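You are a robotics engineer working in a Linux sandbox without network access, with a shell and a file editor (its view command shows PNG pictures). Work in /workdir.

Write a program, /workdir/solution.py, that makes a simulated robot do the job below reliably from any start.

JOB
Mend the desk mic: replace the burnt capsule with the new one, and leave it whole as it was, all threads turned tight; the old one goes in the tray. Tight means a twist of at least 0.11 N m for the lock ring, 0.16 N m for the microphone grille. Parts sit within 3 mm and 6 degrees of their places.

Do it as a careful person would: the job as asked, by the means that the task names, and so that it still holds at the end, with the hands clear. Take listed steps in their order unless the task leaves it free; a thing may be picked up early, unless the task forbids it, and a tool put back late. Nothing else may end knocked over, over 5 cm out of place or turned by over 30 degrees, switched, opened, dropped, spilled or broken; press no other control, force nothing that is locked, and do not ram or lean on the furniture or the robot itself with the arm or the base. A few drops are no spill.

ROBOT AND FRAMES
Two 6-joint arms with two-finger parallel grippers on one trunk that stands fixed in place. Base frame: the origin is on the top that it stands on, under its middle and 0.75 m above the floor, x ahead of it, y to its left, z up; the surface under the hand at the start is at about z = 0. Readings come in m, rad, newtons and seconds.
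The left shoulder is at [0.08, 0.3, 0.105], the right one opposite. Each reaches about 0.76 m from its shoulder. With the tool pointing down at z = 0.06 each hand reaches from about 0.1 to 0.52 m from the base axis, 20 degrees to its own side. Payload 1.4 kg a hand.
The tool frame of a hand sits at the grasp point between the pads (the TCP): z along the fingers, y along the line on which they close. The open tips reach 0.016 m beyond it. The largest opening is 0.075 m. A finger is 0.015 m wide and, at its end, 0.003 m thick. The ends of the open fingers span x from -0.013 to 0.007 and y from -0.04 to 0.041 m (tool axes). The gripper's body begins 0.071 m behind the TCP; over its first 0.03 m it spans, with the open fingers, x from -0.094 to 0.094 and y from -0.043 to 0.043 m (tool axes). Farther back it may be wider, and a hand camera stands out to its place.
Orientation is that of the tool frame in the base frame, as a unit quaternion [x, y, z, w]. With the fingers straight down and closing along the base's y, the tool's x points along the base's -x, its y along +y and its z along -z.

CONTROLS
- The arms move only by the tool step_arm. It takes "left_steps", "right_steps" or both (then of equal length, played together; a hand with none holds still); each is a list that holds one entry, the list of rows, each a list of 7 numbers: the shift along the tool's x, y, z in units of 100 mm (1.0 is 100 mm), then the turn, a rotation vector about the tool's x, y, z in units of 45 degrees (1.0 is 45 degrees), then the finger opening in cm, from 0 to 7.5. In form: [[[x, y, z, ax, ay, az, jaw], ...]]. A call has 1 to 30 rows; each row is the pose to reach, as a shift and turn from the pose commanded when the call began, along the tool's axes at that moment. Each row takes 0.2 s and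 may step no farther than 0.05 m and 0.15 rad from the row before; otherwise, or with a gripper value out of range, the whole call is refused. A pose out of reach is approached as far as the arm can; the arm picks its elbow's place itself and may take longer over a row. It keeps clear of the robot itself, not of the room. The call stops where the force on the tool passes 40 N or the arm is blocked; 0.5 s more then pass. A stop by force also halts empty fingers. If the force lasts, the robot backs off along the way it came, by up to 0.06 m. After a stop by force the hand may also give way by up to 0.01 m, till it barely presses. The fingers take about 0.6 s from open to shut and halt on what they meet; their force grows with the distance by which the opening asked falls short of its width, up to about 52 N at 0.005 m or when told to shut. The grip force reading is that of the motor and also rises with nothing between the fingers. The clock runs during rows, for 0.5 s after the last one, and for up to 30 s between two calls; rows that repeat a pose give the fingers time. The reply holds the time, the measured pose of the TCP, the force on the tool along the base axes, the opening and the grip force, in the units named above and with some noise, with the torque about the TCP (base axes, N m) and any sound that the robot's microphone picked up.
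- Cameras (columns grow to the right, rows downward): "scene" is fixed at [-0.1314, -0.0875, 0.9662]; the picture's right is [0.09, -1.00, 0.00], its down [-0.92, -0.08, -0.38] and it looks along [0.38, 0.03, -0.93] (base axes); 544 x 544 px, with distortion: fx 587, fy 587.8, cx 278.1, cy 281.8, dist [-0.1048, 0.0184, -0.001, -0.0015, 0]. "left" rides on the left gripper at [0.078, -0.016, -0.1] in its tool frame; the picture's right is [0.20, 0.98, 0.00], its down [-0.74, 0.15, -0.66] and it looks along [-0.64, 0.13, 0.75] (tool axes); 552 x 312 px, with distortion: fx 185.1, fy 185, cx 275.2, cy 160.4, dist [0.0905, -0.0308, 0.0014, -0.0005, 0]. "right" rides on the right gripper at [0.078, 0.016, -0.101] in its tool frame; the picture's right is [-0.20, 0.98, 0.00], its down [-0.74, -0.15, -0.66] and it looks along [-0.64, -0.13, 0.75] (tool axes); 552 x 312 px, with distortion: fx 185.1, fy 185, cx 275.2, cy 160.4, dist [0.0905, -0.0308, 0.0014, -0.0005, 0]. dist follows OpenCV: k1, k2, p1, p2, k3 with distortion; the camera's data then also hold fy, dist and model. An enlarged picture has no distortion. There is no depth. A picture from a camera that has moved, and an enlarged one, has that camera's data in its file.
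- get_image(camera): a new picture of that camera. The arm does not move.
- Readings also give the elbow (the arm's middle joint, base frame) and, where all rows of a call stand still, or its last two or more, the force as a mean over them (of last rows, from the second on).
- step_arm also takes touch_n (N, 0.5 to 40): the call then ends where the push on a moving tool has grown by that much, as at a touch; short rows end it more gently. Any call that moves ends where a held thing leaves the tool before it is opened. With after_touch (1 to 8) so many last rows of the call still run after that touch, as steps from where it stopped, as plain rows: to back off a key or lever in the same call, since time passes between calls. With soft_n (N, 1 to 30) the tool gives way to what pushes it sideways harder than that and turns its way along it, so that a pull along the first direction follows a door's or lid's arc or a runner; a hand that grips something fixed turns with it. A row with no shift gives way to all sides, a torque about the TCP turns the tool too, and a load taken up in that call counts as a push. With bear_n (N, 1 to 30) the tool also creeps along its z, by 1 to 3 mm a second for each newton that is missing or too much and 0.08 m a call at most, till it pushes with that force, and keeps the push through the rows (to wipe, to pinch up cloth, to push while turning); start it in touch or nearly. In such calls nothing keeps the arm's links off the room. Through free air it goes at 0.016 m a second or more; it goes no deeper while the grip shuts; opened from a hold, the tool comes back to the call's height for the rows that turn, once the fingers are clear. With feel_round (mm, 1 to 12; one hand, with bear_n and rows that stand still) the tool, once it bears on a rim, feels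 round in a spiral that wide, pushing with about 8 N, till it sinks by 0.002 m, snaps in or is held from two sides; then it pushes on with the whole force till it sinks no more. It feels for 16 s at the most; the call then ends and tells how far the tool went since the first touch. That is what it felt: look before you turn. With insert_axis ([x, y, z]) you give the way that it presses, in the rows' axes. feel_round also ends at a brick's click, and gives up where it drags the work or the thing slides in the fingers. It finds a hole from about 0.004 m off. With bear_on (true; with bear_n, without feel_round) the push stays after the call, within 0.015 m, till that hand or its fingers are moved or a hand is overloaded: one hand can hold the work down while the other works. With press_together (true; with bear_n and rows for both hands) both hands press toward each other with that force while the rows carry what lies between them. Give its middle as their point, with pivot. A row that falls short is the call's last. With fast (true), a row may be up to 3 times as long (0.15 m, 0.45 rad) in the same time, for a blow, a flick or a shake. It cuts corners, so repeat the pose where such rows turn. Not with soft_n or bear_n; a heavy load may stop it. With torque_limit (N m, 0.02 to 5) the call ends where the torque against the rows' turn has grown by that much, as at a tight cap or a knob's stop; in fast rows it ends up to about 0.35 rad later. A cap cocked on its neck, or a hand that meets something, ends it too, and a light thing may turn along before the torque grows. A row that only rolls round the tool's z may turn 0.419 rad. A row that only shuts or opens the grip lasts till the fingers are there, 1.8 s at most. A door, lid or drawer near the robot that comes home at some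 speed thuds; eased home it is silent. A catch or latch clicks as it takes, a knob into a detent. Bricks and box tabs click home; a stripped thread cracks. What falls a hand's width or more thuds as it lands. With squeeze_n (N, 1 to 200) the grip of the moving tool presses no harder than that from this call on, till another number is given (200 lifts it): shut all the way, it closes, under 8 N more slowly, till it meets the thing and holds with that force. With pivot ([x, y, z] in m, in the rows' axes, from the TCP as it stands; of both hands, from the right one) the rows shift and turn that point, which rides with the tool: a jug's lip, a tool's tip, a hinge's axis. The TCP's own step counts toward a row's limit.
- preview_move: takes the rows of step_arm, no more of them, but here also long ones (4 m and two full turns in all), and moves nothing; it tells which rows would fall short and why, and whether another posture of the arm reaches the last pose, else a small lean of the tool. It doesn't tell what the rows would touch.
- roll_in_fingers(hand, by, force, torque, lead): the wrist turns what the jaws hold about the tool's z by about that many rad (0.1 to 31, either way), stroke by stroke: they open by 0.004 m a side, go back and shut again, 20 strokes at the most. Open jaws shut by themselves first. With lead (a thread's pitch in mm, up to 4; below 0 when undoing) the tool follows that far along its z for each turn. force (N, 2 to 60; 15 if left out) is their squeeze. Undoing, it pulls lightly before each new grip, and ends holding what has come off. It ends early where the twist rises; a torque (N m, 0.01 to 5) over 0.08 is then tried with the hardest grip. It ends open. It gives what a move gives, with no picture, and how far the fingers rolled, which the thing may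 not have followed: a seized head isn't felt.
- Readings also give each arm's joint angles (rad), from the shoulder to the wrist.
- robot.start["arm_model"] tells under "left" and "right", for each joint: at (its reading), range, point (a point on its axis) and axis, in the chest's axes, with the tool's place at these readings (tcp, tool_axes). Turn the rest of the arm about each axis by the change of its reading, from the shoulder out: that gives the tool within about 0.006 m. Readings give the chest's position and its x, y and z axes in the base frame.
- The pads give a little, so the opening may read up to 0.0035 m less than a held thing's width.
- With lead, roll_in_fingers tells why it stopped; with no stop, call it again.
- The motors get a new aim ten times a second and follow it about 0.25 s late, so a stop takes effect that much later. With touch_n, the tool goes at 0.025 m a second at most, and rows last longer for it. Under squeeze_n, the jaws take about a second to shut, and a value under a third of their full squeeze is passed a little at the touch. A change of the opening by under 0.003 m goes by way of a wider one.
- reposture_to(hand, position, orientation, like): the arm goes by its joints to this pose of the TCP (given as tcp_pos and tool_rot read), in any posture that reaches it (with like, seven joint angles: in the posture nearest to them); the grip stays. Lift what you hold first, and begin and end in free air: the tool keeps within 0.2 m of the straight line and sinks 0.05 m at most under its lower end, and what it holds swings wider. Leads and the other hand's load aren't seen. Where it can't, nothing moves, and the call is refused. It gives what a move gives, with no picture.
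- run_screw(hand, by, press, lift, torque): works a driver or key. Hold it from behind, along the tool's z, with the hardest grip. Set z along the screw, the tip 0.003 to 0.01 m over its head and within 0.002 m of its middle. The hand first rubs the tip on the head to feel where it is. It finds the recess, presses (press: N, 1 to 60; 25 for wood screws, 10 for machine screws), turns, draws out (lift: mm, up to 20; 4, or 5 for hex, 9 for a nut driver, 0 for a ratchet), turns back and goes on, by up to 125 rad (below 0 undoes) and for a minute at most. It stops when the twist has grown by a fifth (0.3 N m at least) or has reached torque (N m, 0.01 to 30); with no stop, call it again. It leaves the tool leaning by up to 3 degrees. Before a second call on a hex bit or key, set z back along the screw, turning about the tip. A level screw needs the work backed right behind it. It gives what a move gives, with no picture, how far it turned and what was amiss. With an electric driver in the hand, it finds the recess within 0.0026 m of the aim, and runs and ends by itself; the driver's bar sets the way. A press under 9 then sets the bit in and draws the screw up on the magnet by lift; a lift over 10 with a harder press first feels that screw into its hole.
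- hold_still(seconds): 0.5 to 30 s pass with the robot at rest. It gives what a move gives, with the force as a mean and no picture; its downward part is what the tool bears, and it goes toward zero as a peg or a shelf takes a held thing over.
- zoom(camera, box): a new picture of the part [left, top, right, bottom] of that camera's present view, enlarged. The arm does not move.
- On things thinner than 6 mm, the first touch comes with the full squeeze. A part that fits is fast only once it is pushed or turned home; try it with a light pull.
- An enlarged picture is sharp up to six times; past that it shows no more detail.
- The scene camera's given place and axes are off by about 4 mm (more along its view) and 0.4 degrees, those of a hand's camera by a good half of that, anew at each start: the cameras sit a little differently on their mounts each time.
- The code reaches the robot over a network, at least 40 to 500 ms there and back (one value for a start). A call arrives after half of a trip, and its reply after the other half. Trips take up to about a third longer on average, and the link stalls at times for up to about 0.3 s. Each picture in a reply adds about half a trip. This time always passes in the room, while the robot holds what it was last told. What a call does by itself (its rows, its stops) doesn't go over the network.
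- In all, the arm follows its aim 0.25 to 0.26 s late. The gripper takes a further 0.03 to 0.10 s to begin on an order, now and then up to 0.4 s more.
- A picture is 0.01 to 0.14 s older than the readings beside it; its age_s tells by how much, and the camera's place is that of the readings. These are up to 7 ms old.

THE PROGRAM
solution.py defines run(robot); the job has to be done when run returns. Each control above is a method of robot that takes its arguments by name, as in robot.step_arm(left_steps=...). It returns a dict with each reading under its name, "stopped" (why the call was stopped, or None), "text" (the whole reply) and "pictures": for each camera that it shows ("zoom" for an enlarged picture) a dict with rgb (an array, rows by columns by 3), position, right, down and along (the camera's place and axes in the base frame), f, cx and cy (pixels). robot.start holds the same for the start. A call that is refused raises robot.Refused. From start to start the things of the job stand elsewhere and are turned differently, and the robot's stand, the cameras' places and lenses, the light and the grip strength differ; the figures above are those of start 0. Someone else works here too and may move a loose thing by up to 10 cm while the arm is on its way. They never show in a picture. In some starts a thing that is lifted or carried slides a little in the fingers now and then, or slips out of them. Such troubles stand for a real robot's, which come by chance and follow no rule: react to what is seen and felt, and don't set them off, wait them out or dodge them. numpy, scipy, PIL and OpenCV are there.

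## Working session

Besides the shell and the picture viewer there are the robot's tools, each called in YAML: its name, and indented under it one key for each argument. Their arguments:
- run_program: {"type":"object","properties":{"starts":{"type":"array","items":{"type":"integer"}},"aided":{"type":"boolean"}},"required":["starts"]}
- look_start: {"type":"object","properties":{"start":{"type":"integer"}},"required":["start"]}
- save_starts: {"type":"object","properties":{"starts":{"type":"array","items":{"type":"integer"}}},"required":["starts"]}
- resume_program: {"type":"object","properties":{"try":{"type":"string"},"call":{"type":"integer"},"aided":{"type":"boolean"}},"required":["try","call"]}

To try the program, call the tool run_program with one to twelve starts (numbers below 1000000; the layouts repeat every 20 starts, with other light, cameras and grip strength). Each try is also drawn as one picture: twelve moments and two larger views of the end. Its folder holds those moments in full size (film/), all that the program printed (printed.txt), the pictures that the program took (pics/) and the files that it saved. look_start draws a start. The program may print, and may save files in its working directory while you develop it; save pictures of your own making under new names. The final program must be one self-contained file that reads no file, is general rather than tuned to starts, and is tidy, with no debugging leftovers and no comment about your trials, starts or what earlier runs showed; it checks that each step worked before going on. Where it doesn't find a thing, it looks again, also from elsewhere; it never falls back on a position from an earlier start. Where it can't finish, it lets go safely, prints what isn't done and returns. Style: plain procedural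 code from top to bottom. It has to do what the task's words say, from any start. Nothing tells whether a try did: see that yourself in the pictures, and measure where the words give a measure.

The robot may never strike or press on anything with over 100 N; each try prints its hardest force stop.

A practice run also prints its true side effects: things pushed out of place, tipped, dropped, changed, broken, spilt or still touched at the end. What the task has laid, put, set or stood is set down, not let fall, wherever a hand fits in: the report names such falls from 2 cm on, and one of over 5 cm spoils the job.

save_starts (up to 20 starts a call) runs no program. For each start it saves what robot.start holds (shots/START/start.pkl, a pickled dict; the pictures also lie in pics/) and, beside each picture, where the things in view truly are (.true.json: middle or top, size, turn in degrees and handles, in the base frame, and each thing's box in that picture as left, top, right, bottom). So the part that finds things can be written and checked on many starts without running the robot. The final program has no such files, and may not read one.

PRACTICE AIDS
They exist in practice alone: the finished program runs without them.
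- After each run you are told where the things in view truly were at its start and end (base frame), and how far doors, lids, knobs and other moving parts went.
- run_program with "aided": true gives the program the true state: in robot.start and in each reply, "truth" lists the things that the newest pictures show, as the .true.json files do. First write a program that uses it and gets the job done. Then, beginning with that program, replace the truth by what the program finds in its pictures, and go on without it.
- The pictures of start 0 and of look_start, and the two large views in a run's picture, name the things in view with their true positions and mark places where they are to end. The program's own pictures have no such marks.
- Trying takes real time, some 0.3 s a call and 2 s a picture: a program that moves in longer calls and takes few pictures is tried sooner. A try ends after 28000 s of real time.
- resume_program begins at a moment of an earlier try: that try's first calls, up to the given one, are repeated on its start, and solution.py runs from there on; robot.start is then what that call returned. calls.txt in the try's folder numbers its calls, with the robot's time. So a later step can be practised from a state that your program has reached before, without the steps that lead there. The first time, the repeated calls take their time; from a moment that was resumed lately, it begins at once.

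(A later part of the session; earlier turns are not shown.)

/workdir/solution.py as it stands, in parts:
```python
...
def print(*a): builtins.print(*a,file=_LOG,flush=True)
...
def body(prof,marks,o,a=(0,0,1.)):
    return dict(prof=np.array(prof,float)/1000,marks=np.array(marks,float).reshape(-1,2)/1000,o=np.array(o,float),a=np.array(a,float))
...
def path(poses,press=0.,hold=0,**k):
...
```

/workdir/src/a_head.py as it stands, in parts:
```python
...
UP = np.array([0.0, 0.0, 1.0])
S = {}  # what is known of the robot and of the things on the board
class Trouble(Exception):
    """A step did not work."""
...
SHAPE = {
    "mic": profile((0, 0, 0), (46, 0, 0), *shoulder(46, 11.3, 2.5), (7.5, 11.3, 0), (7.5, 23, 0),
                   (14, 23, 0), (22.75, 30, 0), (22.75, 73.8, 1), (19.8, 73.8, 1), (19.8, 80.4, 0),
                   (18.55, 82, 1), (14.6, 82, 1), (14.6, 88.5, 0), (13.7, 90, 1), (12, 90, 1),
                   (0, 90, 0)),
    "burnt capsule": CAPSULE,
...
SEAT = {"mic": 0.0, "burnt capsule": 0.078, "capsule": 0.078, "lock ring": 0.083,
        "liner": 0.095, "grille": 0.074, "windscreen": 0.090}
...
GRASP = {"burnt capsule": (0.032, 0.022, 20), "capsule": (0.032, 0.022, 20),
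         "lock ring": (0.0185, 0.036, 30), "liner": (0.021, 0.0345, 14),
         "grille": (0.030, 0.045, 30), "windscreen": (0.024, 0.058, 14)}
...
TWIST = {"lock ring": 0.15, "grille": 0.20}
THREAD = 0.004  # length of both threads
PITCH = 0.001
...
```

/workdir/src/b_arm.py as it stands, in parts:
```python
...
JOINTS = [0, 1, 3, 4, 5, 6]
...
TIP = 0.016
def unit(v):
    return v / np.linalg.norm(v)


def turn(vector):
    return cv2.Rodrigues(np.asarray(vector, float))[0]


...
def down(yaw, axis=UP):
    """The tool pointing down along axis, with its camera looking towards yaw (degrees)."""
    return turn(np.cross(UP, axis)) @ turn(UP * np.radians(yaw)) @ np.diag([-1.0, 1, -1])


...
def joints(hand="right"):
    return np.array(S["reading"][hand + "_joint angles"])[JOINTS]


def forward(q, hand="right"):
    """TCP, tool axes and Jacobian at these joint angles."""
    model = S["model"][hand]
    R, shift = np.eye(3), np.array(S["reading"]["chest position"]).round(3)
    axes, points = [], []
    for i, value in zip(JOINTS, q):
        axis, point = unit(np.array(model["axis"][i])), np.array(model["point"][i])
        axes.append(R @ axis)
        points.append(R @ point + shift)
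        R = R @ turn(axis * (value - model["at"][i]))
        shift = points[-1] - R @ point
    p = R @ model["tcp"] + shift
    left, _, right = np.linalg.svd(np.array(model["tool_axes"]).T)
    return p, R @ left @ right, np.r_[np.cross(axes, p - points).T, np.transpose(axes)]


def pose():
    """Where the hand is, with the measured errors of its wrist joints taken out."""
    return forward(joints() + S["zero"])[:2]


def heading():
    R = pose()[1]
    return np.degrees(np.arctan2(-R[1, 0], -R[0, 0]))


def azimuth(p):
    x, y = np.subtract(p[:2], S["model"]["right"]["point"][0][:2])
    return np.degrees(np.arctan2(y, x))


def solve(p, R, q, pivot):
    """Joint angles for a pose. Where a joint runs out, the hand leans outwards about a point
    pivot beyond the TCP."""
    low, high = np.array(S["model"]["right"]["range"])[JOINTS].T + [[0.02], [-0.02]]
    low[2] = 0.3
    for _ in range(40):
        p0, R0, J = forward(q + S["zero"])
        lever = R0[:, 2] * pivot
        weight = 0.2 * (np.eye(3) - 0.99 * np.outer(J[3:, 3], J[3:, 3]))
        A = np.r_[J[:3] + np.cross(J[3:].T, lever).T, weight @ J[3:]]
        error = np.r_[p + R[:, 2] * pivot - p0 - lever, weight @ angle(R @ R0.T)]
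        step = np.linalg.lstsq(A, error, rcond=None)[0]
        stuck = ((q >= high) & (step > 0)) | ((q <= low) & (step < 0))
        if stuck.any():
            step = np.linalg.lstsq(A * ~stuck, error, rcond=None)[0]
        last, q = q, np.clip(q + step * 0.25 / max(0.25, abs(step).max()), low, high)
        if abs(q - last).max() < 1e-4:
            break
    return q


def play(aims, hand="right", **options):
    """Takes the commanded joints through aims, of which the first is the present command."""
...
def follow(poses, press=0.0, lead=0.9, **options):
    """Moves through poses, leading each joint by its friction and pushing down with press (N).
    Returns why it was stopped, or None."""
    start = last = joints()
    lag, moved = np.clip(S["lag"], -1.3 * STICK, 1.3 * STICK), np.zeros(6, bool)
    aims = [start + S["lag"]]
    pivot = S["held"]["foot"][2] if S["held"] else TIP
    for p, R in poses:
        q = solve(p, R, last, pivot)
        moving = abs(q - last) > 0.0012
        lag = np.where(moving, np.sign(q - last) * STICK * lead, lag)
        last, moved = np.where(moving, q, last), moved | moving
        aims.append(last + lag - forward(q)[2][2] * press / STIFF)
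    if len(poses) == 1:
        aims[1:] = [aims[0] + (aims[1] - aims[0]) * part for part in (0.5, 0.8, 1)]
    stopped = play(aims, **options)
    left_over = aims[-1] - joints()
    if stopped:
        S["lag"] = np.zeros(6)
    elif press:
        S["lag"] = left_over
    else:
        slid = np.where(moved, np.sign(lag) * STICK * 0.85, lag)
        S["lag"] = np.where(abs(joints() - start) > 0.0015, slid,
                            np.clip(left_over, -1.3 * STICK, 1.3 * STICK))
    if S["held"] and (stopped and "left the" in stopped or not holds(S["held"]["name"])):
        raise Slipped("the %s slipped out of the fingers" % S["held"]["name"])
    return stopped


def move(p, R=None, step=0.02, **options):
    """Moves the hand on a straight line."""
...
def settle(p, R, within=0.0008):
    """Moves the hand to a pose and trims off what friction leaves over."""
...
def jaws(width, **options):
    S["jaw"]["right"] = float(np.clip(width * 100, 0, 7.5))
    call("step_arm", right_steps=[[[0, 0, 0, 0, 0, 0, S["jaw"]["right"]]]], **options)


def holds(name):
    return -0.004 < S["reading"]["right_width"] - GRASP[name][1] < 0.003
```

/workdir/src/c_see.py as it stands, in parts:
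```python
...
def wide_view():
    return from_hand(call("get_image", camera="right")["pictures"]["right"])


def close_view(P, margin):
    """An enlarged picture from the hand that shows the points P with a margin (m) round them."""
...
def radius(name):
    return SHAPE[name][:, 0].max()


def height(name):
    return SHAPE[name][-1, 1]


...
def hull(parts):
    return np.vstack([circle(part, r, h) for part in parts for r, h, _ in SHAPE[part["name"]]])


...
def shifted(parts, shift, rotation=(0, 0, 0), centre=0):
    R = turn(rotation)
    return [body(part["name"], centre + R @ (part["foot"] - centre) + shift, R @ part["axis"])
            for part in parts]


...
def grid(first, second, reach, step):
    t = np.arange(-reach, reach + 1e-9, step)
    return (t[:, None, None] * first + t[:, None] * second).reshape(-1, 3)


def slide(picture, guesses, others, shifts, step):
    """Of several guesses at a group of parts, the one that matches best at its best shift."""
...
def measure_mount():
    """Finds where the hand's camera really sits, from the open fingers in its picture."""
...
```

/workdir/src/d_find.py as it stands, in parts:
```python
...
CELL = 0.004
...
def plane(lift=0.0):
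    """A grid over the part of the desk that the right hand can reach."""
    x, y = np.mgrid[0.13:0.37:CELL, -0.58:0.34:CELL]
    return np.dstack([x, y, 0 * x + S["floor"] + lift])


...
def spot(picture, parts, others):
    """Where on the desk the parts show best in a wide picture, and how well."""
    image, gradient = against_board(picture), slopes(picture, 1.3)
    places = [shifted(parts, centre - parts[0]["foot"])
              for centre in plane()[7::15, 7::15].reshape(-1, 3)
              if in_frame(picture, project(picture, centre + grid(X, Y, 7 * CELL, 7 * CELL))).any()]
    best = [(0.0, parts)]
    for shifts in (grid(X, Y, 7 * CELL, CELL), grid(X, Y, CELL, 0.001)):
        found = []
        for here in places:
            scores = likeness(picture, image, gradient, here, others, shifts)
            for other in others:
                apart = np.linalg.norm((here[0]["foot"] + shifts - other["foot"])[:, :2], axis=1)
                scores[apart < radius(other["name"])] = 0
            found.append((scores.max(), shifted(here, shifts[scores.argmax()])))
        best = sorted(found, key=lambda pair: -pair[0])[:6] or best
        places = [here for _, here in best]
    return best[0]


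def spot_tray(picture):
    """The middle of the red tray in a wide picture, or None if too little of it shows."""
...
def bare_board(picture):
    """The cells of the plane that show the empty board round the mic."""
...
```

View /workdir/dev/t.png

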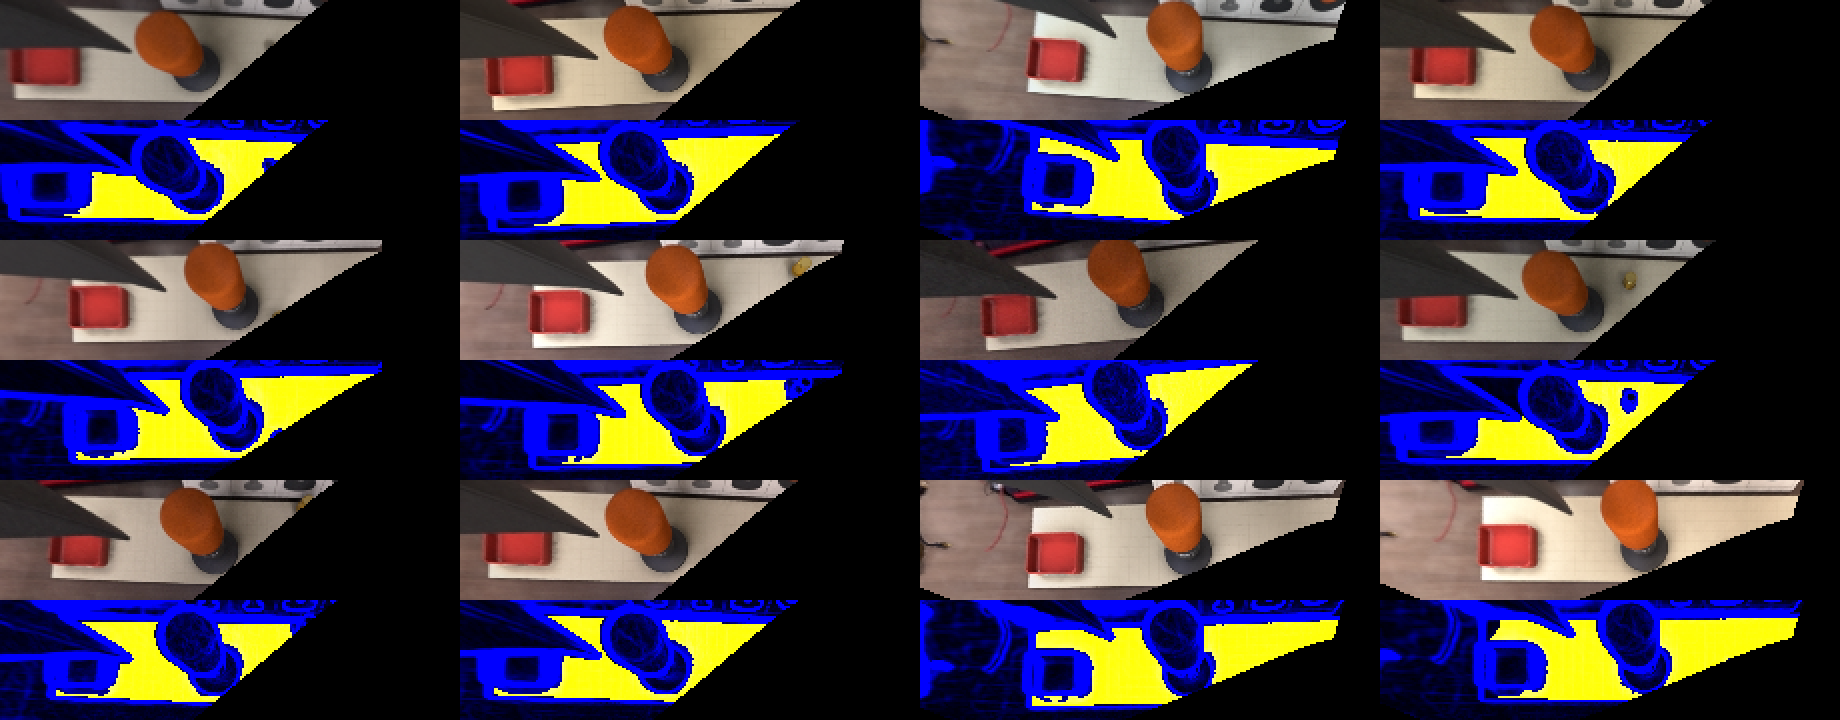

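```bash
cd /workdir; python3 - <<'E'
s=open('src/b_arm.py').read()
s=s.replace('''np.eye(3), np.array(S["reading"]["chest position"]).round(3)''','''np.eye(3), S["chest"]''')
s=s.replace('''def solve(p, R, q, pivot):''','''def solve(p, R, q, pivot, hand="right"):''')
s=s.replace('''np.array(S["model"]["right"]["range"])[JOINTS].T''','''np.array(S["model"][hand]["range"])[JOINTS].T''')
s=s.replace('''forward(q + S["zero"])
        lever''','''forward(q + S["zero"], hand)
        lever''')
s=s.replace('''    if len(poses) == 1:
''','''    if press:
        aims.append(last + lag)
    elif len(poses) == 1:
''')
open('src/b_arm.py','w').write(s)
s=open('src/d_find.py').read()
s=s.replace('''            for other in others:
                apart''','''            scores[here[0]["foot"][0] + shifts[:, 0] > S["far"]] = 0
            for other in others:
                apart''')
open('src/d_find.py','w').write(s)
E
cat > src/e_reach.py <<'E'

# ---------------------------------------------------------------- getting to things

def on_mic(name, lift=0.0):
    """A part on the mic's axis, lift above its seat."""
    mic = S["mic"]
    return body(name, mic["foot"] + mic["axis"] * (SEAT[name] + lift), mic["axis"])


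def stack(*leave_out):
    return [on_mic(name) for name in S["stack"] if name not in leave_out]


def loose(*leave_out):
    return [part for name, part in S["loose"].items() if name not in leave_out]


def in_hand():
    p, R = pose()
    held = S["held"]
    return [body(held["name"], p + R @ held["foot"], R @ held["axis"])] if held else []


def top(parts):
    return hull(parts)[:, 2].max()


def aim(part, yaw):
    """The hand's pose that brings the held part to where part is, or else that grasps it."""
    held = S["held"] or body(part["name"], UP * GRASP[part["name"]][0], -UP)
    R = down(yaw, part["axis"]) @ turn(np.cross(held["axis"], -UP))
    return part["foot"] - R @ held["foot"], R


def opening(name):
    return min(0.075, GRASP[name][1] + 0.024)


def clearance(p, R, width, obstacles):
    """How near the hand comes to the obstacles, its own arm's base and what is behind the board."""
    points = [(x, side * (width / 2 + out), TIP - back)
              for back, out, reach in ((0, 0.004, 0.008), (0.02, 0.007, 0.02), (0.04, 0.012, 0.031),
                                       (0.055, 0.018, 0.05), (0.07, 0.023, 0.07))
              for x in np.linspace(-reach, 0.01, 4) for side in (1, -1)]
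    points += [(x, y, -0.071) for x in np.linspace(-0.096, 0.105, 12)
               for y in np.linspace(-0.046, 0.046, 5)]
    Q = p + np.array(points) @ R.T
    posts = np.array([(*S["model"]["right"]["point"][0][:2], 0.06, 0.17)]
                     + [(*part["foot"][:2], r, part["foot"][2] + h)
                        for part in obstacles for r, h, _ in SHAPE[part["name"]]])
    aside = np.linalg.norm(Q[:, None, :2] - posts[:, :2], axis=2) - posts[:, 2]
    behind = S["far"] + 0.008 + 0.75 * (Q[:, 2] - S["floor"]) - Q[:, 0]
    return min(np.maximum(aside, Q[:, 2:] - posts[:, 3]).min(), 0.8 * behind.min())


def best_yaw(part):
    """The hand's yaw that leaves most room at a part on the desk, and that room."""
    obstacles, middle = stack() + loose(part["name"]), azimuth(part["foot"])
    room, yaw = max((min(0.022, clearance(*aim(part, yaw), opening(part["name"]), obstacles))
                     - 4e-5 * abs(yaw - middle), yaw) for yaw in middle + np.arange(-105, 106, 15))
    return yaw, room


def safe_height():
    return top(stack()) + (max(TIP, S["held"]["foot"][2]) if S["held"] else TIP) + 0.014


def travel(p, R):
    """Goes over the top of everything to above p."""
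    here, high = pose()[0], max(safe_height(), p[2])
    if here[2] < high - 0.004:
        move(np.r_[here[:2], high], step=0.012)
    target = np.r_[p[:2], high]
    stopped = move(target, R, step=0.025)
    if stopped or np.linalg.norm(pose()[0] - target) > 0.015:
        raise Trouble("the hand can't get to its place")


def lower(p, R, touch=6):
    """Moves gently; tells whether something was touched on the way."""
    return bool(move(p, R, step=0.004, touch_n=touch))


def locate(parts, others, reach=0.006, tilts=(0,)):
    """Looks at parts that stand about where they are thought to. Gives None if they don't."""
    picture = close_view(hull(parts), reach + 0.004)
    guesses = [shifted(parts, 0, (a, b, 0), parts[-1]["foot"]) for a in tilts for b in tilts]
    parts = slide(picture, guesses, others, grid(X, Y, reach, 0.001), 0.001)
    tilt = 0.012 + max(tilts)
    parts, share = fit(picture, parts, others, (reach, reach, 0.6 * reach, tilt, tilt, 1e-4))
    return parts if share > 0.5 else None


def see_mic(*leave_out, **options):
    """Updates the mic's place from a close look; tells whether it was seen."""
    S["mic"] = shifted([S["mic"]], 0, np.cross(S["mic"]["axis"], UP), S["mic"]["foot"] + 0.08 * UP)[0]
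    if "grille" not in S["stack"]:
        leave_out += ("liner",)
    others = [part for part in stack() if part["name"] in leave_out] + in_hand()
    found = locate(stack(*leave_out), others, **options)
    if found:
        S["mic"] = found[0]
    return bool(found)


def wide_views():
    """Pictures of the desk from ever more places."""
    travel(*pose())
    yield wide_view()
    yield call("get_image", camera="scene")["pictures"]["scene"]
    for y, yaw in ((-0.15, -10), (-0.38, -10), (0.0, 20), (-0.15, -60), (-0.15, 100)):
        travel(np.array([0.26, y, 0.19]), down(yaw))
        yield wide_view()


def search(parts, others):
    """Likely places of parts that stand on the desk, each offered once."""
    tried = []
    for picture in wide_views():
        score, found = spot(picture, parts, others + tried)
        if score > 0.4:
            yield found
            tried.append(body("capsule", found[0]["foot"] - UP * height("capsule")))


def over_mic(yaw, room=0.0):
    travel(S["mic"]["foot"] + UP * (safe_height() + room - S["mic"]["foot"][2]), down(yaw))


def find_mic(side=0, room=0.0, tilts=(0,)):
    """Brings the hand over the mic, turned by side from the arm's heading, and locates the mic."""
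    places = search(stack(), loose())
    while True:
        over_mic(azimuth(S["mic"]["foot"]) + side, room)
        if see_mic(reach=0.03 if len(tilts) > 1 else 0.016, tilts=tilts):
            return
        S["mic"] = next(places, [None])[0] or give_up("the mic is not to be seen")


def find_part(name):
    """Brings the hand over a part on the desk and locates it. Gives the yaw to grasp it with."""
    places = search([body(name, (0, 0, 0))], stack() + loose(name))
    while True:
        if name in S["loose"]:
            part = body(name, S["loose"][name]["foot"])
            yaw = best_yaw(part)[0]
            travel(*aim(part, yaw))
            found = locate([part], stack() + loose(name), reach=0.02)
            if found:
                S["loose"][name] = found[0]
                return yaw
        S["loose"][name] = next(places, [None])[0] or give_up("the %s is not to be seen" % name)


def give_up(reason):
    raise Trouble(reason)


def find_tray():
    for picture in wide_views():
        tray = spot_tray(picture)
        if tray is not None:
            return tray
    raise Trouble("the tray is not to be seen")


def free_spot(name):
    """A place on the board where a part can stand and be grasped again, and the yaw for it."""
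    over_mic(-10)
    bare = bare_board(wide_view())
    P = plane()[bare]
    room = cv2.distanceTransform(bare.astype(np.uint8), cv2.DIST_L2, 5)[bare] * CELL - radius(name)
    away = np.linalg.norm((P - S["mic"]["foot"])[:, :2], axis=1)
    room = np.minimum(room + 0.004, away - 0.08)
    for part in loose(name):
        apart = np.linalg.norm((P - part["foot"])[:, :2], axis=1)
        room = np.minimum(room, apart - radius(name) - radius(part["name"]) - 0.02)
    scores, options = np.minimum(room, 0.022) - 0.05 * away, []
    while len(options) < 10 and (room[scores > -1] > 0.006).any():
        i = np.where(room > 0.006, scores, -1).argmax()
        yaw, gap = best_yaw(body(name, P[i]))
        options.append((scores[i] + gap, gap, yaw, tuple(P[i])))
        scores[np.linalg.norm(P - P[i], axis=1) < 0.025] = -1
    if not options or max(options)[1] < 0.004:
        raise Trouble("there is no room on the board for the " + name)
    return body(name, max(options)[3]), max(options)[2]
E
cat > src/f_job.py <<'E'

# ---------------------------------------------------------------- handling the parts

def shut(part):
    """Grips a part that is between the fingers, and notes how it lies in them."""
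    name = part["name"]
    jaws(0, squeeze_n=GRASP[name][2])
    if not holds(name):
        raise Trouble("the fingers missed the " + name)
    p, R = pose()
    S["held"] = body(name, R.T @ (part["foot"] - p) * [1, 0, 1],
                     unit(R.T @ part["axis"] * [1, 0, 1]))


def release(width):
    S["held"] = None
    jaws(width)


def see_held():
    """Locates the held part and the mic in one picture.
    Gives the part's height over its seat and its distance from the mic's axis."""
    name, (p, R) = S["held"]["name"], pose()
    rest = stack(name)
    picture = close_view(hull(rest + in_hand()), 0.005)
    guesses = [shifted(in_hand(), 0, R[:, 1] * tilt, p) for tilt in (0, -0.07, 0.07, -0.14, 0.14)]
    held = slide(picture, guesses, rest, grid(R[:, 0], R[:, 2], 0.006, 0.0008), 0.0008)
    held, share = fit(picture, held, rest, (0.003, 0.0004, 0.003, 0.006, 0.04, 1e-4), R)
    if share < 0.4:
        raise Trouble("the %s is not to be seen in the fingers" % name)
    S["held"] = body(name, R.T @ (held[0]["foot"] - p), R.T @ held[0]["axis"])
    if not see_mic(name, picture=picture):
        raise Trouble("the mic has moved")
    return from_seat(held[0])


def from_seat(part):
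    offset, axis = part["foot"] - on_mic(part["name"])["foot"], S["mic"]["axis"]
    return offset @ axis, np.linalg.norm(np.cross(offset, axis))


def grip_on_mic(name, lift, yaw):
    """Closes the fingers, which are already round it, on a part of the mic."""
    for _ in range(3):
        settle(*aim(on_mic(name, lift), yaw), within=0.0012)
        if not see_mic(name):
            raise Trouble("the mic has moved")
        if np.linalg.norm(pose()[0] - aim(on_mic(name, lift), yaw)[0]) < 0.002:
            break
    shut(on_mic(name, lift))


def reach_round(name, side):
    """Lowers the open fingers round a part on the mic. Gives the hand's yaw."""
    jaws(opening(name))
    find_mic(side)
    yaw = azimuth(S["mic"]["foot"]) + side
    settle(*aim(on_mic(name, top(stack()) + TIP + 0.008 - aim(on_mic(name), yaw)[0][2]), yaw))
    if lower(*aim(on_mic(name), yaw)):
        raise Trouble("the fingers met something over the " + name)
    return yaw


def stroke(name, lift, sweep, press, step, **options):
    """Turns the held part by sweep degrees along its thread. Gives the angle that it went."""
    first = heading()
    turns = np.r_[0, np.linspace(0, sweep, int(abs(sweep) / step) + 2)]
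    stopped = follow([aim(on_mic(name, lift + PITCH * t / 360), first + t) for t in turns],
                     press, **options)
    return (heading() - first - sweep / 2 + 180) % 360 - 180 + sweep / 2, stopped


def take_anew(name, lift, yaw):
    """Lets go of a threaded part, turns the hand round it to yaw and grips it again."""
    release(GRASP[name][1] + 0.016)
    move(*aim(on_mic(name, lift), yaw), fast=True)
    grip_on_mic(name, lift, yaw)


def unscrew(name, yaw):
    """Turns the held part till it lifts off its thread."""
    turned = 0
    for _ in range(12):
        lift = min(THREAD, PITCH * turned / 360)
        turned += stroke(name, lift, 2 * SWING, 3 if turned else 10, 15, fast=True)[0]
        if PITCH * turned / 360 > THREAD - PITCH / 2:
            move(*aim(on_mic(name, THREAD + 0.007), heading()), step=0.003)
            if see_held()[0] > THREAD + 0.002:
                return
            lower(*aim(on_mic(name), heading()), touch=4)
        take_anew(name, min(THREAD, PITCH * turned / 360), yaw)
    raise Trouble("the %s does not come off" % name)


def take_off(name):
    yaw = reach_round(name, -SWING if name in TWIST else 0)
    grip_on_mic(name, 0, yaw)
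    if name in TWIST:
        unscrew(name, yaw)
    S["stack"].remove(name)
    clear = top(stack()) + 0.008 - on_mic(name)["foot"][2]
    move(*aim(on_mic(name, clear), heading()), step=0.005)
    if see_held()[0] < clear - 0.006:
        raise Trouble("the %s does not come off" % name)


def pick_up(name):
    jaws(opening(name))
    yaw = find_part(name)
    part = S["loose"][name]
    p, R = aim(part, yaw)
    settle(np.r_[p[:2], top([part]) + TIP + 0.01], R, within=0.002)
    found = locate([body(name, part["foot"])], stack() + loose(name))
    if not found or lower(*aim(found[0], yaw)):
        raise Trouble("the %s is not where it was" % name)
    settle(*aim(found[0], yaw), within=0.0012)
    shut(found[0])
    del S["loose"][name]


def set_down(part, yaw):
    """Stands the held part at this place, and looks whether it stands there."""
    name = part["name"]
    travel(*aim(part, yaw))
    move(*aim(shifted([part], 0.03 * UP)[0], yaw))
    touched = lower(*aim(shifted([part], -0.02 * UP)[0], yaw), touch=4)
    placed = in_hand()[0]
    if not touched or placed["foot"][2] > part["foot"][2] + 0.011:
        raise Trouble("the %s could not be set down" % name)
    release(opening(name))
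    S["loose"][name] = body(name, placed["foot"])
    p, R = pose()
    move(np.r_[p[:2], top([placed]) + TIP + 0.012], step=0.008)
    found = locate([S["loose"][name]], stack() + loose(name))
    if not found:
        raise Trouble("the %s does not stand" % name)
    S["loose"][name] = found[0]


def put_in_tray():
    name = S["held"]["name"]
    over_mic(-10)
    tray = find_tray()
    for _ in range(3):
        place = body(name, tray - 0.012 * unit(np.r_[(tray - S["model"]["right"]["point"][0])[:2], 0]))
        travel(*aim(place, azimuth(tray)))
        last, tray = tray, find_tray()
        if np.linalg.norm(tray - last) < 0.025:
            return set_down(body(name, place["foot"] + tray - last), azimuth(tray))
    raise Trouble("the tray does not stay in one place")


def line_up(name, lift, yaw):
    """Brings the held part onto the mic's axis, lift above its seat."""
    for _ in range(4):
        settle(*aim(on_mic(name, lift), yaw), within=0.0005)
        if see_held()[1] < 0.0006:
            return


def put_on(name):
    """Lowers the held part onto the mic, as far as it goes without turning."""
    side = SWING if name in TWIST else 0
    find_mic(side)
    yaw, rest = azimuth(S["mic"]["foot"]) + side, THREAD * (name in TWIST)
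    see_held()
    for _ in range(3):
        line_up(name, top(stack()) + 0.005 - on_mic(name)["foot"][2], yaw)
        if name in MEETS and not lower(*aim(on_mic(name, MEETS[name]), yaw), touch=4):
            line_up(name, MEETS[name], yaw)
        lower(*aim(on_mic(name, rest - 0.008), yaw), touch=4)
        if see_held()[0] < rest + 0.0025:
            S["stack"].append(name)
            return
    raise Trouble("the %s does not go on" % name)


def screw_home(name):
    """Turns the held part down its thread till it is tight."""
    yaw, turned = azimuth(S["mic"]["foot"]) + SWING, 0
    for _ in range(14):
        lift = max(0, THREAD + PITCH * turned / 360)
        went, stopped = stroke(name, lift, -2 * SWING, 7, 8, torque_limit=TWIST[name])
        turned += went
        if stopped and went > -25:
            return
        take_anew(name, max(0, THREAD + PITCH * turned / 360), yaw)
    raise Trouble("the %s does not get tight" % name)


def seat_error(name):
    """Lets go, draws the hand back and gives how far a part on the mic is from its seat."""
    release(opening(name))
    over_mic(heading())
    found = see_mic(name) and locate([on_mic(name)], stack(name), reach=0.004)
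    return from_seat(found[0]) if found else (np.inf, np.inf)


# ---------------------------------------------------------------- the job

def begin(robot):
    start = robot.start
    S.update(robot=robot, reading=start, model=start["arm_model"], lens=start["pictures"]["right"],
             chest=np.array(start["chest position"]), zero=np.zeros(6), lag=np.zeros(6),
             jaw={"right": 7.5, "left": 7.5}, held=None, floor=0.005, far=0.36, loose={},
             stack=["mic", "burnt capsule", "lock ring", "liner", "grille", "windscreen"])
    p, R = pose()
    S["mount"] = {"position": R.T @ (S["lens"]["position"] - p),
                  **{k: R.T @ S["lens"][k] for k in AXES}}
    S["mic"] = body("mic", (0, 0, S["floor"]))


def clear_left():
    """Draws the left arm in and swings it aside, out of the right arm's way to the tray."""
    aims = [joints("left")]
    p, R, _ = forward(aims[0], "left")
    base, swing = np.array(S["model"]["left"]["point"][0]) * [1, 1, 0], turn(UP * np.radians(55))
    for pose_ in ((p + [-0.04, 0, 0.035], R), (base + swing @ [0.27, 0, 0.16], down(55))):
        aims.append(solve(*pose_, aims[-1], TIP, "left"))
    if play(aims, "left"):
        raise Trouble("the left arm is blocked")


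def level():
    """Measures the errors of the wrist's joints: from whichever side the hand looks at it,
    the mic stands upright and in one place."""
    def errors(x):
        rows = [x[:3] / 0.06]
        for q, point, axis in views:
            p, R, _ = forward(q + np.r_[0, 0, 0, x[:3]])
            rows += [(p + R @ point - x[3:]) / 0.0006, (R @ axis)[:2] / 0.004]
        return np.concatenate(rows)

    views, measured = [], measure_mount()
    S["mic"] = spot(S["robot"].start["pictures"]["scene"], stack(), [])[1][0]
    for side in (0, 55, SWING, -55, -SWING):
        before = S["mic"]["foot"]
        if not measured:
            over_mic(azimuth(before) + side, 0.012)
            measured = measure_mount()
        find_mic(side, 0.004 if views else 0.014, (0,) if views else (0, -0.07, 0.07))
        if np.linalg.norm(S["mic"]["foot"] - before) > 0.012:
            views.clear()
        (p, R), axis = pose(), S["mic"]["axis"]
        point = S["mic"]["foot"] + 0.1 * axis
        views.append((joints(), R.T @ (point - p), R.T @ axis))
        x = least_squares(errors, np.r_[S["zero"][3:], point], loss="soft_l1", x_scale=0.01).x
        S["zero"][3:], S["mic"], S["floor"] = x[:3], body("mic", x[3:] - 0.1 * UP), x[5] - 0.1


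def survey():
    """Notes the far edge of the board and the place of the new capsule."""
    over_mic(-10)
    picture = wide_view()
    bare = bare_board(picture)
    if bare.sum() < 500:
        raise Trouble("the board is not to be seen")
    S["far"] = np.percentile(plane()[bare][:, 0], 99) + 0.008
    score, found = spot(picture, [body("capsule", (0, 0, 0))], stack())
    if score > 0.4:
        S["loose"]["capsule"] = found[0]


def remove(name):
    take_off(name)
    if name == "burnt capsule":
        put_in_tray()
    else:
        set_down(*free_spot(name))


def refit(name):
    pick_up(name)
    put_on(name)
    if name in TWIST:
        screw_home(name)
    high, aside = seat_error(name)
    if abs(high) > 0.0025 or aside > 0.003:
        raise Trouble("the %s is not home" % name)


STEPS = ([(remove, name) for name in ("windscreen", "grille", "liner", "lock ring", "burnt capsule")]
         + [(refit, name) for name in ("capsule", "lock ring", "liner", "grille", "windscreen")])


def run(robot):
    begin(robot)
    clear_left()
    level()
    survey()
    for step, name in STEPS:
        step(name)
    travel(np.array([0.28, -0.32, 0.18]), down(0))
E
python3 - <<'E'
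s=open('/workdir/src/a_head.py').read()
s=s.replace('''THREAD = 0.004''','''# Height over its seat just before a threaded part meets its narrow guide.
MEETS = {"lock ring": 0.023, "grille": 0.013}
SWING = 110  # degrees that the wrist rolls to either side
THREAD = 0.004''')
open('/workdir/src/a_head.py','w').write(s)
s=open('/workdir/src/e_reach.py').read()
s=s.replace('''def locate(parts, others, reach=0.006, tilts=(0,)):''','''def locate(parts, others, reach=0.006, tilts=(0,), picture=None):''')
s=s.replace('''    picture = close_view(hull(parts), reach + 0.004)
    guesses''','''    picture = picture or close_view(hull(parts), reach + 0.004)
    guesses''')
s=s.replace('''    others = [part for part in stack() if part["name"] in leave_out] + in_hand()
''','''    held = in_hand()
    others = held + [part for part in stack(*[part["name"] for part in held])
                     if part["name"] in leave_out]
''')
open('/workdir/src/e_reach.py','w').write(s)
E
cat > dev/harness.py <<'E'

# ================================================================ dev harness
import pickle, builtins, traceback, time as _time, functools
np.set_printoptions(precision=1, suppress=True, linewidth=200)
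_LOG = open("log.txt", "w")
D = {"n": 0, "depth": 0, "truth": {}, "fits": 0}
_TN = {'desk mic': 'mic', 'burnt capsule': 'burnt', 'capsule': 'capsule', 'lock ring': 'ring', 'foam liner': 'liner',
       'microphone grille': 'grille', 'foam windscreen': 'wind', 'scrap tray': 'tray'}
def log(*a): builtins.print(" " * D["depth"] + " ".join(str(x) for x in a), file=_LOG, flush=True)
def mm(v): return np.array2string(np.array(v, float) * 1000, precision=1, suppress_small=True)
_call = call
def call(control, **arguments):
    D["n"] += 1
    try:
        reply = _call(control, **arguments)
    except Exception as e:
        D["n"] -= 1
        log("REFUSED", control, e); raise
    if control == "step_arm":
        p, R = pose()
        opts = {k: v for k, v in arguments.items() if "steps" not in k}
        extra = [l for l in reply["text"].split("\n") if not l.startswith(("left_", "right_", "time_s", "chest", "right joints", "left joints", "truth"))]
        log("#%d %.1f rows %d" % (D["n"], reply["time_s"], len(list(arguments.values())[0][0])), opts or "", mm(p), "yaw %.0f" % heading(),
            "F", reply["right_wrist_force"], "T", reply["right_torque"], "w %.1f %.0f" % (reply["right_width"] * 1000, reply["right_grip_force"]),
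            " | ".join(x for x in extra if x.strip())[:330])
    for t in reply.get("truth") or []:
        if t["name"] in _TN:
            v = (tuple(int(round(x * 1000)) for x in t.get("centre", t.get("top"))), t.get("yaw"), t.get("tilt"), t.get("foot_top_z"))
            if D["truth"].get(t["name"]) != v:
                log("   T", _TN[t["name"]], *v); D["truth"][t["name"]] = v
    return reply
_fit = fit
def fit(picture, parts, others, spread, frame=np.eye(3)):
    out, share = _fit(picture, parts, others, spread, frame)
    log("fit#%d" % D["n"], [p["name"][:5] for p in parts], "share %.2f" % share, mm(out[0]["foot"]), "axis", np.degrees(out[0]["axis"][:2]), "moved", mm(out[0]["foot"] - parts[0]["foot"]))
    D["fits"] += 1
    pickle.dump(dict(picture={k: v for k, v in picture.items() if k != "rgb"}, n=D["n"], parts=parts, others=others, spread=spread, frame=frame, out=out, share=share,
                     held=S["held"], truth=dict(D["truth"])), open("fit%03d_%04d.pkl" % (D["fits"], D["n"]), "wb"))
    return out, share
def _short(v):
    if isinstance(v, dict) and "foot" in v: return v["name"] + mm(v["foot"])
    if isinstance(v, dict): return "{..}"
    if isinstance(v, (list, tuple)): return "(" + ", ".join(_short(x) for x in v) + ")"
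    if isinstance(v, np.ndarray): return mm(v) if v.shape == (3,) else "arr"
    if isinstance(v, float): return "%.4g" % v
    return str(v)
def _wrap(name, enter=True):
    f = globals().get(name)
    if f is None: return
    def g(*a, **k):
        if enter: log(">>", name, _short(a)); D["depth"] += 1
        try: r = f(*a, **k)
        except Trouble as e:
            log("!!", name, type(e).__name__, e); raise
        finally: D["depth"] -= enter
        if r is not None: log("<<", name, _short(r), *([mm(S["held"]["foot"]), np.degrees(S["held"]["axis"][:2])] if name == "see_held" else []))
        return r
    g.__name__ = name
    globals()[name] = g
for _n in "level survey take_off pick_up set_down put_in_tray put_on screw_home unscrew line_up recover stand_up".split(): _wrap(_n)
for _n in "see_held stroke seat_error free_spot spot spot_tray measure_mount".split(): _wrap(_n, False)
def checkpoint(tag):
    state = {k: v for k, v in S.items() if k != "robot"}
    state["reading"] = {k: v for k, v in state["reading"].items() if k != "pictures"}
    state["lens"] = dict(state["lens"], rgb=state["lens"]["rgb"].shape)
    pickle.dump((state, D["n"]), open("ck_%s_%04d.pkl" % (tag, D["n"]), "wb"))
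    log("== checkpoint", tag, D["n"], "zero", np.degrees(S["zero"][3:]), "mount", mm(S["mount"]["position"]), "far %.3f floor %.4f" % (S["far"], S["floor"]))
def restore(robot, blob):
    state, D["n"] = pickle.loads(blob)
    state["lens"]["rgb"] = np.zeros(state["lens"]["rgb"], np.uint8)
    S.update(state, robot=robot)
    if "right_width" in robot.start: S["reading"] = robot.start
def _step(i, f):
    def g(name):
        checkpoint("%02d" % i); log(">>>>", f.__name__, name); return f(name)
    g.__name__ = f.__name__
    return g
STEPS = [(_step(i, f), name) for i, (f, name) in enumerate(STEPS)]
_run = run
def run(robot):
    try:
        if RESUME:
            restore(robot, RESUME); resumed(robot)
        else:
            if LAST is not None: del STEPS[LAST + 1:]
            _run(robot)
        checkpoint("end")
    except Exception:
        log(traceback.format_exc()); builtins.print(traceback.format_exc()[-300:])
        checkpoint("fail")
def resumed(robot):
    for step, name in STEPS[FIRST:None if LAST is None else LAST + 1]:
        step(name)
E
cat > dev/build.py <<'E'
"""build.py [--final] [--last N] [--from ck.pkl [--first N]] [--extra file]"""
import sys, glob, os, argparse
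ap=argparse.ArgumentParser(); ap.add_argument('--final',action='store_true'); ap.add_argument('--last',type=int); ap.add_argument('--ck'); ap.add_argument('--first',type=int); ap.add_argument('--extra')
a=ap.parse_args()
src='\n'.join(open(f).read() for f in sorted(glob.glob('/workdir/src/*.py')))
if not a.final:
    first=a.first
    if a.ck and first is None: first=int(os.path.basename(a.ck).split('_')[1])
    src+='\nRESUME = %r\nFIRST = %r\nLAST = %r\n'%(open(a.ck,'rb').read() if a.ck else None,first,a.last)+open('/workdir/dev/harness.py').read()
    if a.extra: src+='\n'+open(a.extra).read()
compile(src,'solution.py','exec'); open('/workdir/solution.py','w').write(src); print(len(src.splitlines()),'lines')
E
python3 dev/build.py --last 0; python3 -c "import pyflakes" 2>&1; sed -n 1,5p runs/015_start0/calls.txt
```

```text
1187 lines
Traceback (most recent call last):
  File "<string>", line 1, in <module>
    import pyflakes
ModuleNotFoundError: No module named 'pyflakes'
1 0.1 s zoom
2 1.4 s step_arm
3 4.1 s step_arm
4 5.6 s step_arm
5 8.7 s step_arm
```

```bash
cd /workdir; python3 dev/build.py --last 0
```

```text
1187 lines
```

run_program:
  starts: [0,11]
  aided: true

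```text
start 0: the program ran to its end; ended at 73 s after 41 calls; force stops 0; side effects: none; picture: runs/016_start0/film.png
truly, at the start (base frame, m): capsule middle [0.267, -0.239, 0.023], turned 43.0 degrees; foam windscreen middle [0.231, -0.085, 0.123], turned -90.0 degrees; scrap tray top [0.231, 0.177, 0.01], turned -90.0 degrees; caps lock key middle [0.403, 0.265, 0.026], slid to -0.0 (shut 0.0, open 0.004); tab key middle [0.421, 0.27, 0.027], slid to -0.0 (shut 0.0, open 0.004); left shift key middle [0.385, 0.258, 0.026], slid to -0.0 (shut 0.0, open 0.004); tilde key middle [0.44, 0.277, 0.028], slid to -0.0 (shut 0.0, open 0.004); left control key middle [0.365, 0.265, 0.025], slid to -0.0 (shut 0.0, open 0.004); q key middle [0.424, 0.246, 0.027], slid to -0.0 (shut 0.0, open 0.004); one key middle [0.442, 0.258, 0.028], slid to -0.0 (shut 0.0, open 0.004); a key middle [0.406, 0.239, 0.026], slid to -0.0 (shut 0.0, open 0.004); escape key middle [0.463, 0.28, 0.029], slid to -0.0 (shut 0.0, open 0.004); system key middle [0.367, 0.241, 0.025], slid to -0.0 (shut 0.0, open 0.004); small speaker middle [0.383, 0.312, 0.008], turned -104.0 degrees; red wire middle [0.363, 0.312, 0.012]; z key middle [0.388, 0.227, 0.025], slid to -0.0 (shut 0.0, open 0.004)
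truly, at the end (base frame, m): capsule middle [0.267, -0.239, 0.023], turned 43.0 degrees; foam windscreen middle [0.255, 0.034, 0.033], turned -112.0 degrees; microphone grille middle [0.231, -0.085, 0.111], turned -90.0 degrees; scrap tray top [0.231, 0.177, 0.01], turned -90.0 degrees; plush toy middle [0.281, 0.578, 0.021]; jack plug middle [0.26, 0.442, 0.005], turned -91.0 degrees; patch cable middle [0.307, 0.503, 0.003]; desk mic leaflet middle [0.433, -0.197, 0.115], turned -90.0 degrees; jack plug middle [0.39, 0.503, 0.005], turned -25.0 degrees; wire connector middle [0.391, 0.548, 0.002], turned -95.0 degrees; microphone cable middle [0.391, 0.598, 0.005]; dock power button middle [0.502, -0.41, 0.052], slid to -0.0 (shut 0.0, open 0.002); kitchen scale middle [0.32, -0.52, 0.009], turned -90.0 degrees; cable strap roll middle [0.459, 0.506, 0.018], turned -39.0 degrees; jumper lead middle [0.457, 0.58, 0.019]; red wire middle [0.363, 0.312, 0.012]
truly, parts that move: caps lock key slides from 0 (shut) to 4 (open) mm: -0 at the start, -0 to -0 on the way, -0 at the end; tab key slides from 0 (shut) to 4 (open) mm: -0 at the start, -0 to -0 on the way, -0 at the end; left shift key slides from 0 (shut) to 4 (open) mm: -0 at the start, -0 to -0 on the way, -0 at the end; tilde key slides from 0 (shut) to 4 (open) mm: -0 at the start, -0 to -0 on the way, -0 at the end; left control key slides from 0 (shut) to 4 (open) mm: -0 at the start, -0 to -0 on the way, -0 at the end; q key slides from 0 (shut) to 4 (open) mm: -0 at the start, -0 to -0 on the way, -0 at the end; one key slides from 0 (shut) to 4 (open) mm: -0 at the start, -0 to -0 on the way, -0 at the end; a key slides from 0 (shut) to 4 (open) mm: -0 at the start, -0 to -0 on the way, -0 at the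 end

start 11: the program ran to its end; ended at 78 s after 43 calls; force stops 0; side effects: none; picture: runs/016_start11/film.png
truly, at the start (base frame, m): capsule middle [0.189, -0.385, 0.023], turned -135.0 degrees; foam windscreen middle [0.231, -0.185, 0.123], turned -90.0 degrees; microphone grille middle [0.231, -0.185, 0.111], turned -90.0 degrees; scrap tray top [0.231, 0.077, 0.01], turned -90.0 degrees; desk mic leaflet middle [0.433, -0.297, 0.115], turned -90.0 degrees; barrel plug middle [0.447, 0.322, 0.005], turned -80.0 degrees; speaker lead middle [0.425, 0.235, 0.002]; wooden plug middle [0.415, 0.225, 0.003], turned -90.0 degrees; small speaker middle [0.383, 0.212, 0.008], turned -104.0 degrees; red wire middle [0.363, 0.212, 0.012]; adapter cord middle [0.475, 0.253, 0.01]; tilde key middle [0.44, 0.177, 0.028], slid to -0.0 (shut 0.0, open 0.004); tab key middle [0.421, 0.17, 0.027], slid to -0.0 (shut 0.0, open 0.004); desk mic middle [0.231, -0.185, 0.051], turned -90.0 degrees; jack plug middle [0.39, 0.403, 0.005], turned -25.0 degrees; caps lock key middle [0.403, 0.165, 0.026], slid to -0.0 (shut 0.0, open 0.004)
truly, at the end (base frame, m): capsule middle [0.189, -0.385, 0.023], turned -135.0 degrees; foam windscreen middle [0.25, -0.305, 0.033], turned -124.0 degrees; microphone grille middle [0.231, -0.185, 0.111], turned -90.0 degrees; scrap tray top [0.231, 0.077, 0.01], turned -90.0 degrees; mute box middle [0.251, 0.574, 0.014], turned -74.0 degrees; plush toy middle [0.281, 0.478, 0.021]; mute box lead middle [0.343, 0.617, 0.066]; desk mic leaflet middle [0.433, -0.297, 0.115], turned -90.0 degrees; desk mic middle [0.231, -0.185, 0.051], turned -90.0 degrees; white test notes sheet middle [0.296, 0.696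, 0.052], its own corners [[0.19, 0.768, 0.056], [0.264, 0.574, 0.028], [0.403, 0.626, 0.036], [0.327, 0.816, 0.086]], 100% lying open; patch cable middle [0.307, 0.403, 0.003]; cream project board middle [0.251, -0.185, 0.003], turned -90.0 degrees; microphone cable middle [0.391, 0.498, 0.005]; jack plug middle [0.26, 0.342, 0.005], turned -91.0 degrees; red tin lid middle [0.304, 0.717, 0.02], turned -72.0 degrees; white wiring sheet middle [0.32, 0.738, 0.064], its own corners [[0.213, 0.808, 0.07], [0.29, 0.618, 0.03], [0.427, 0.67, 0.048], [0.349, 0.859, 0.096]], 100% lying open
truly, parts that move: tilde key slides from 0 (shut) to 4 (open) mm: -0 at the start, -0 to -0 on the way, -0 at the end; tab key slides from 0 (shut) to 4 (open) mm: -0 at the start, -0 to -0 on the way, -0 at the end; caps lock key slides from 0 (shut) to 4 (open) mm: -0 at the start, -0 to -0 on the way, -0 at the end; mute button slides from 0 (shut) to 3 (open) mm: -0 at the start, -0 to -0 on the way, -0 at the end; right control key slides from 0 (shut) to 4 (open) mm: -0 at the start, -0 to -0 on the way, -0 at the end; menu key slides from 0 (shut) to 4 (open) mm: -0 at the start, -0 to -0 on the way, -0 at the end; function key slides from 0 (shut) to 4 (open) mm: -0 at the start, -0 to -0 on the way, -0 at the end
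```

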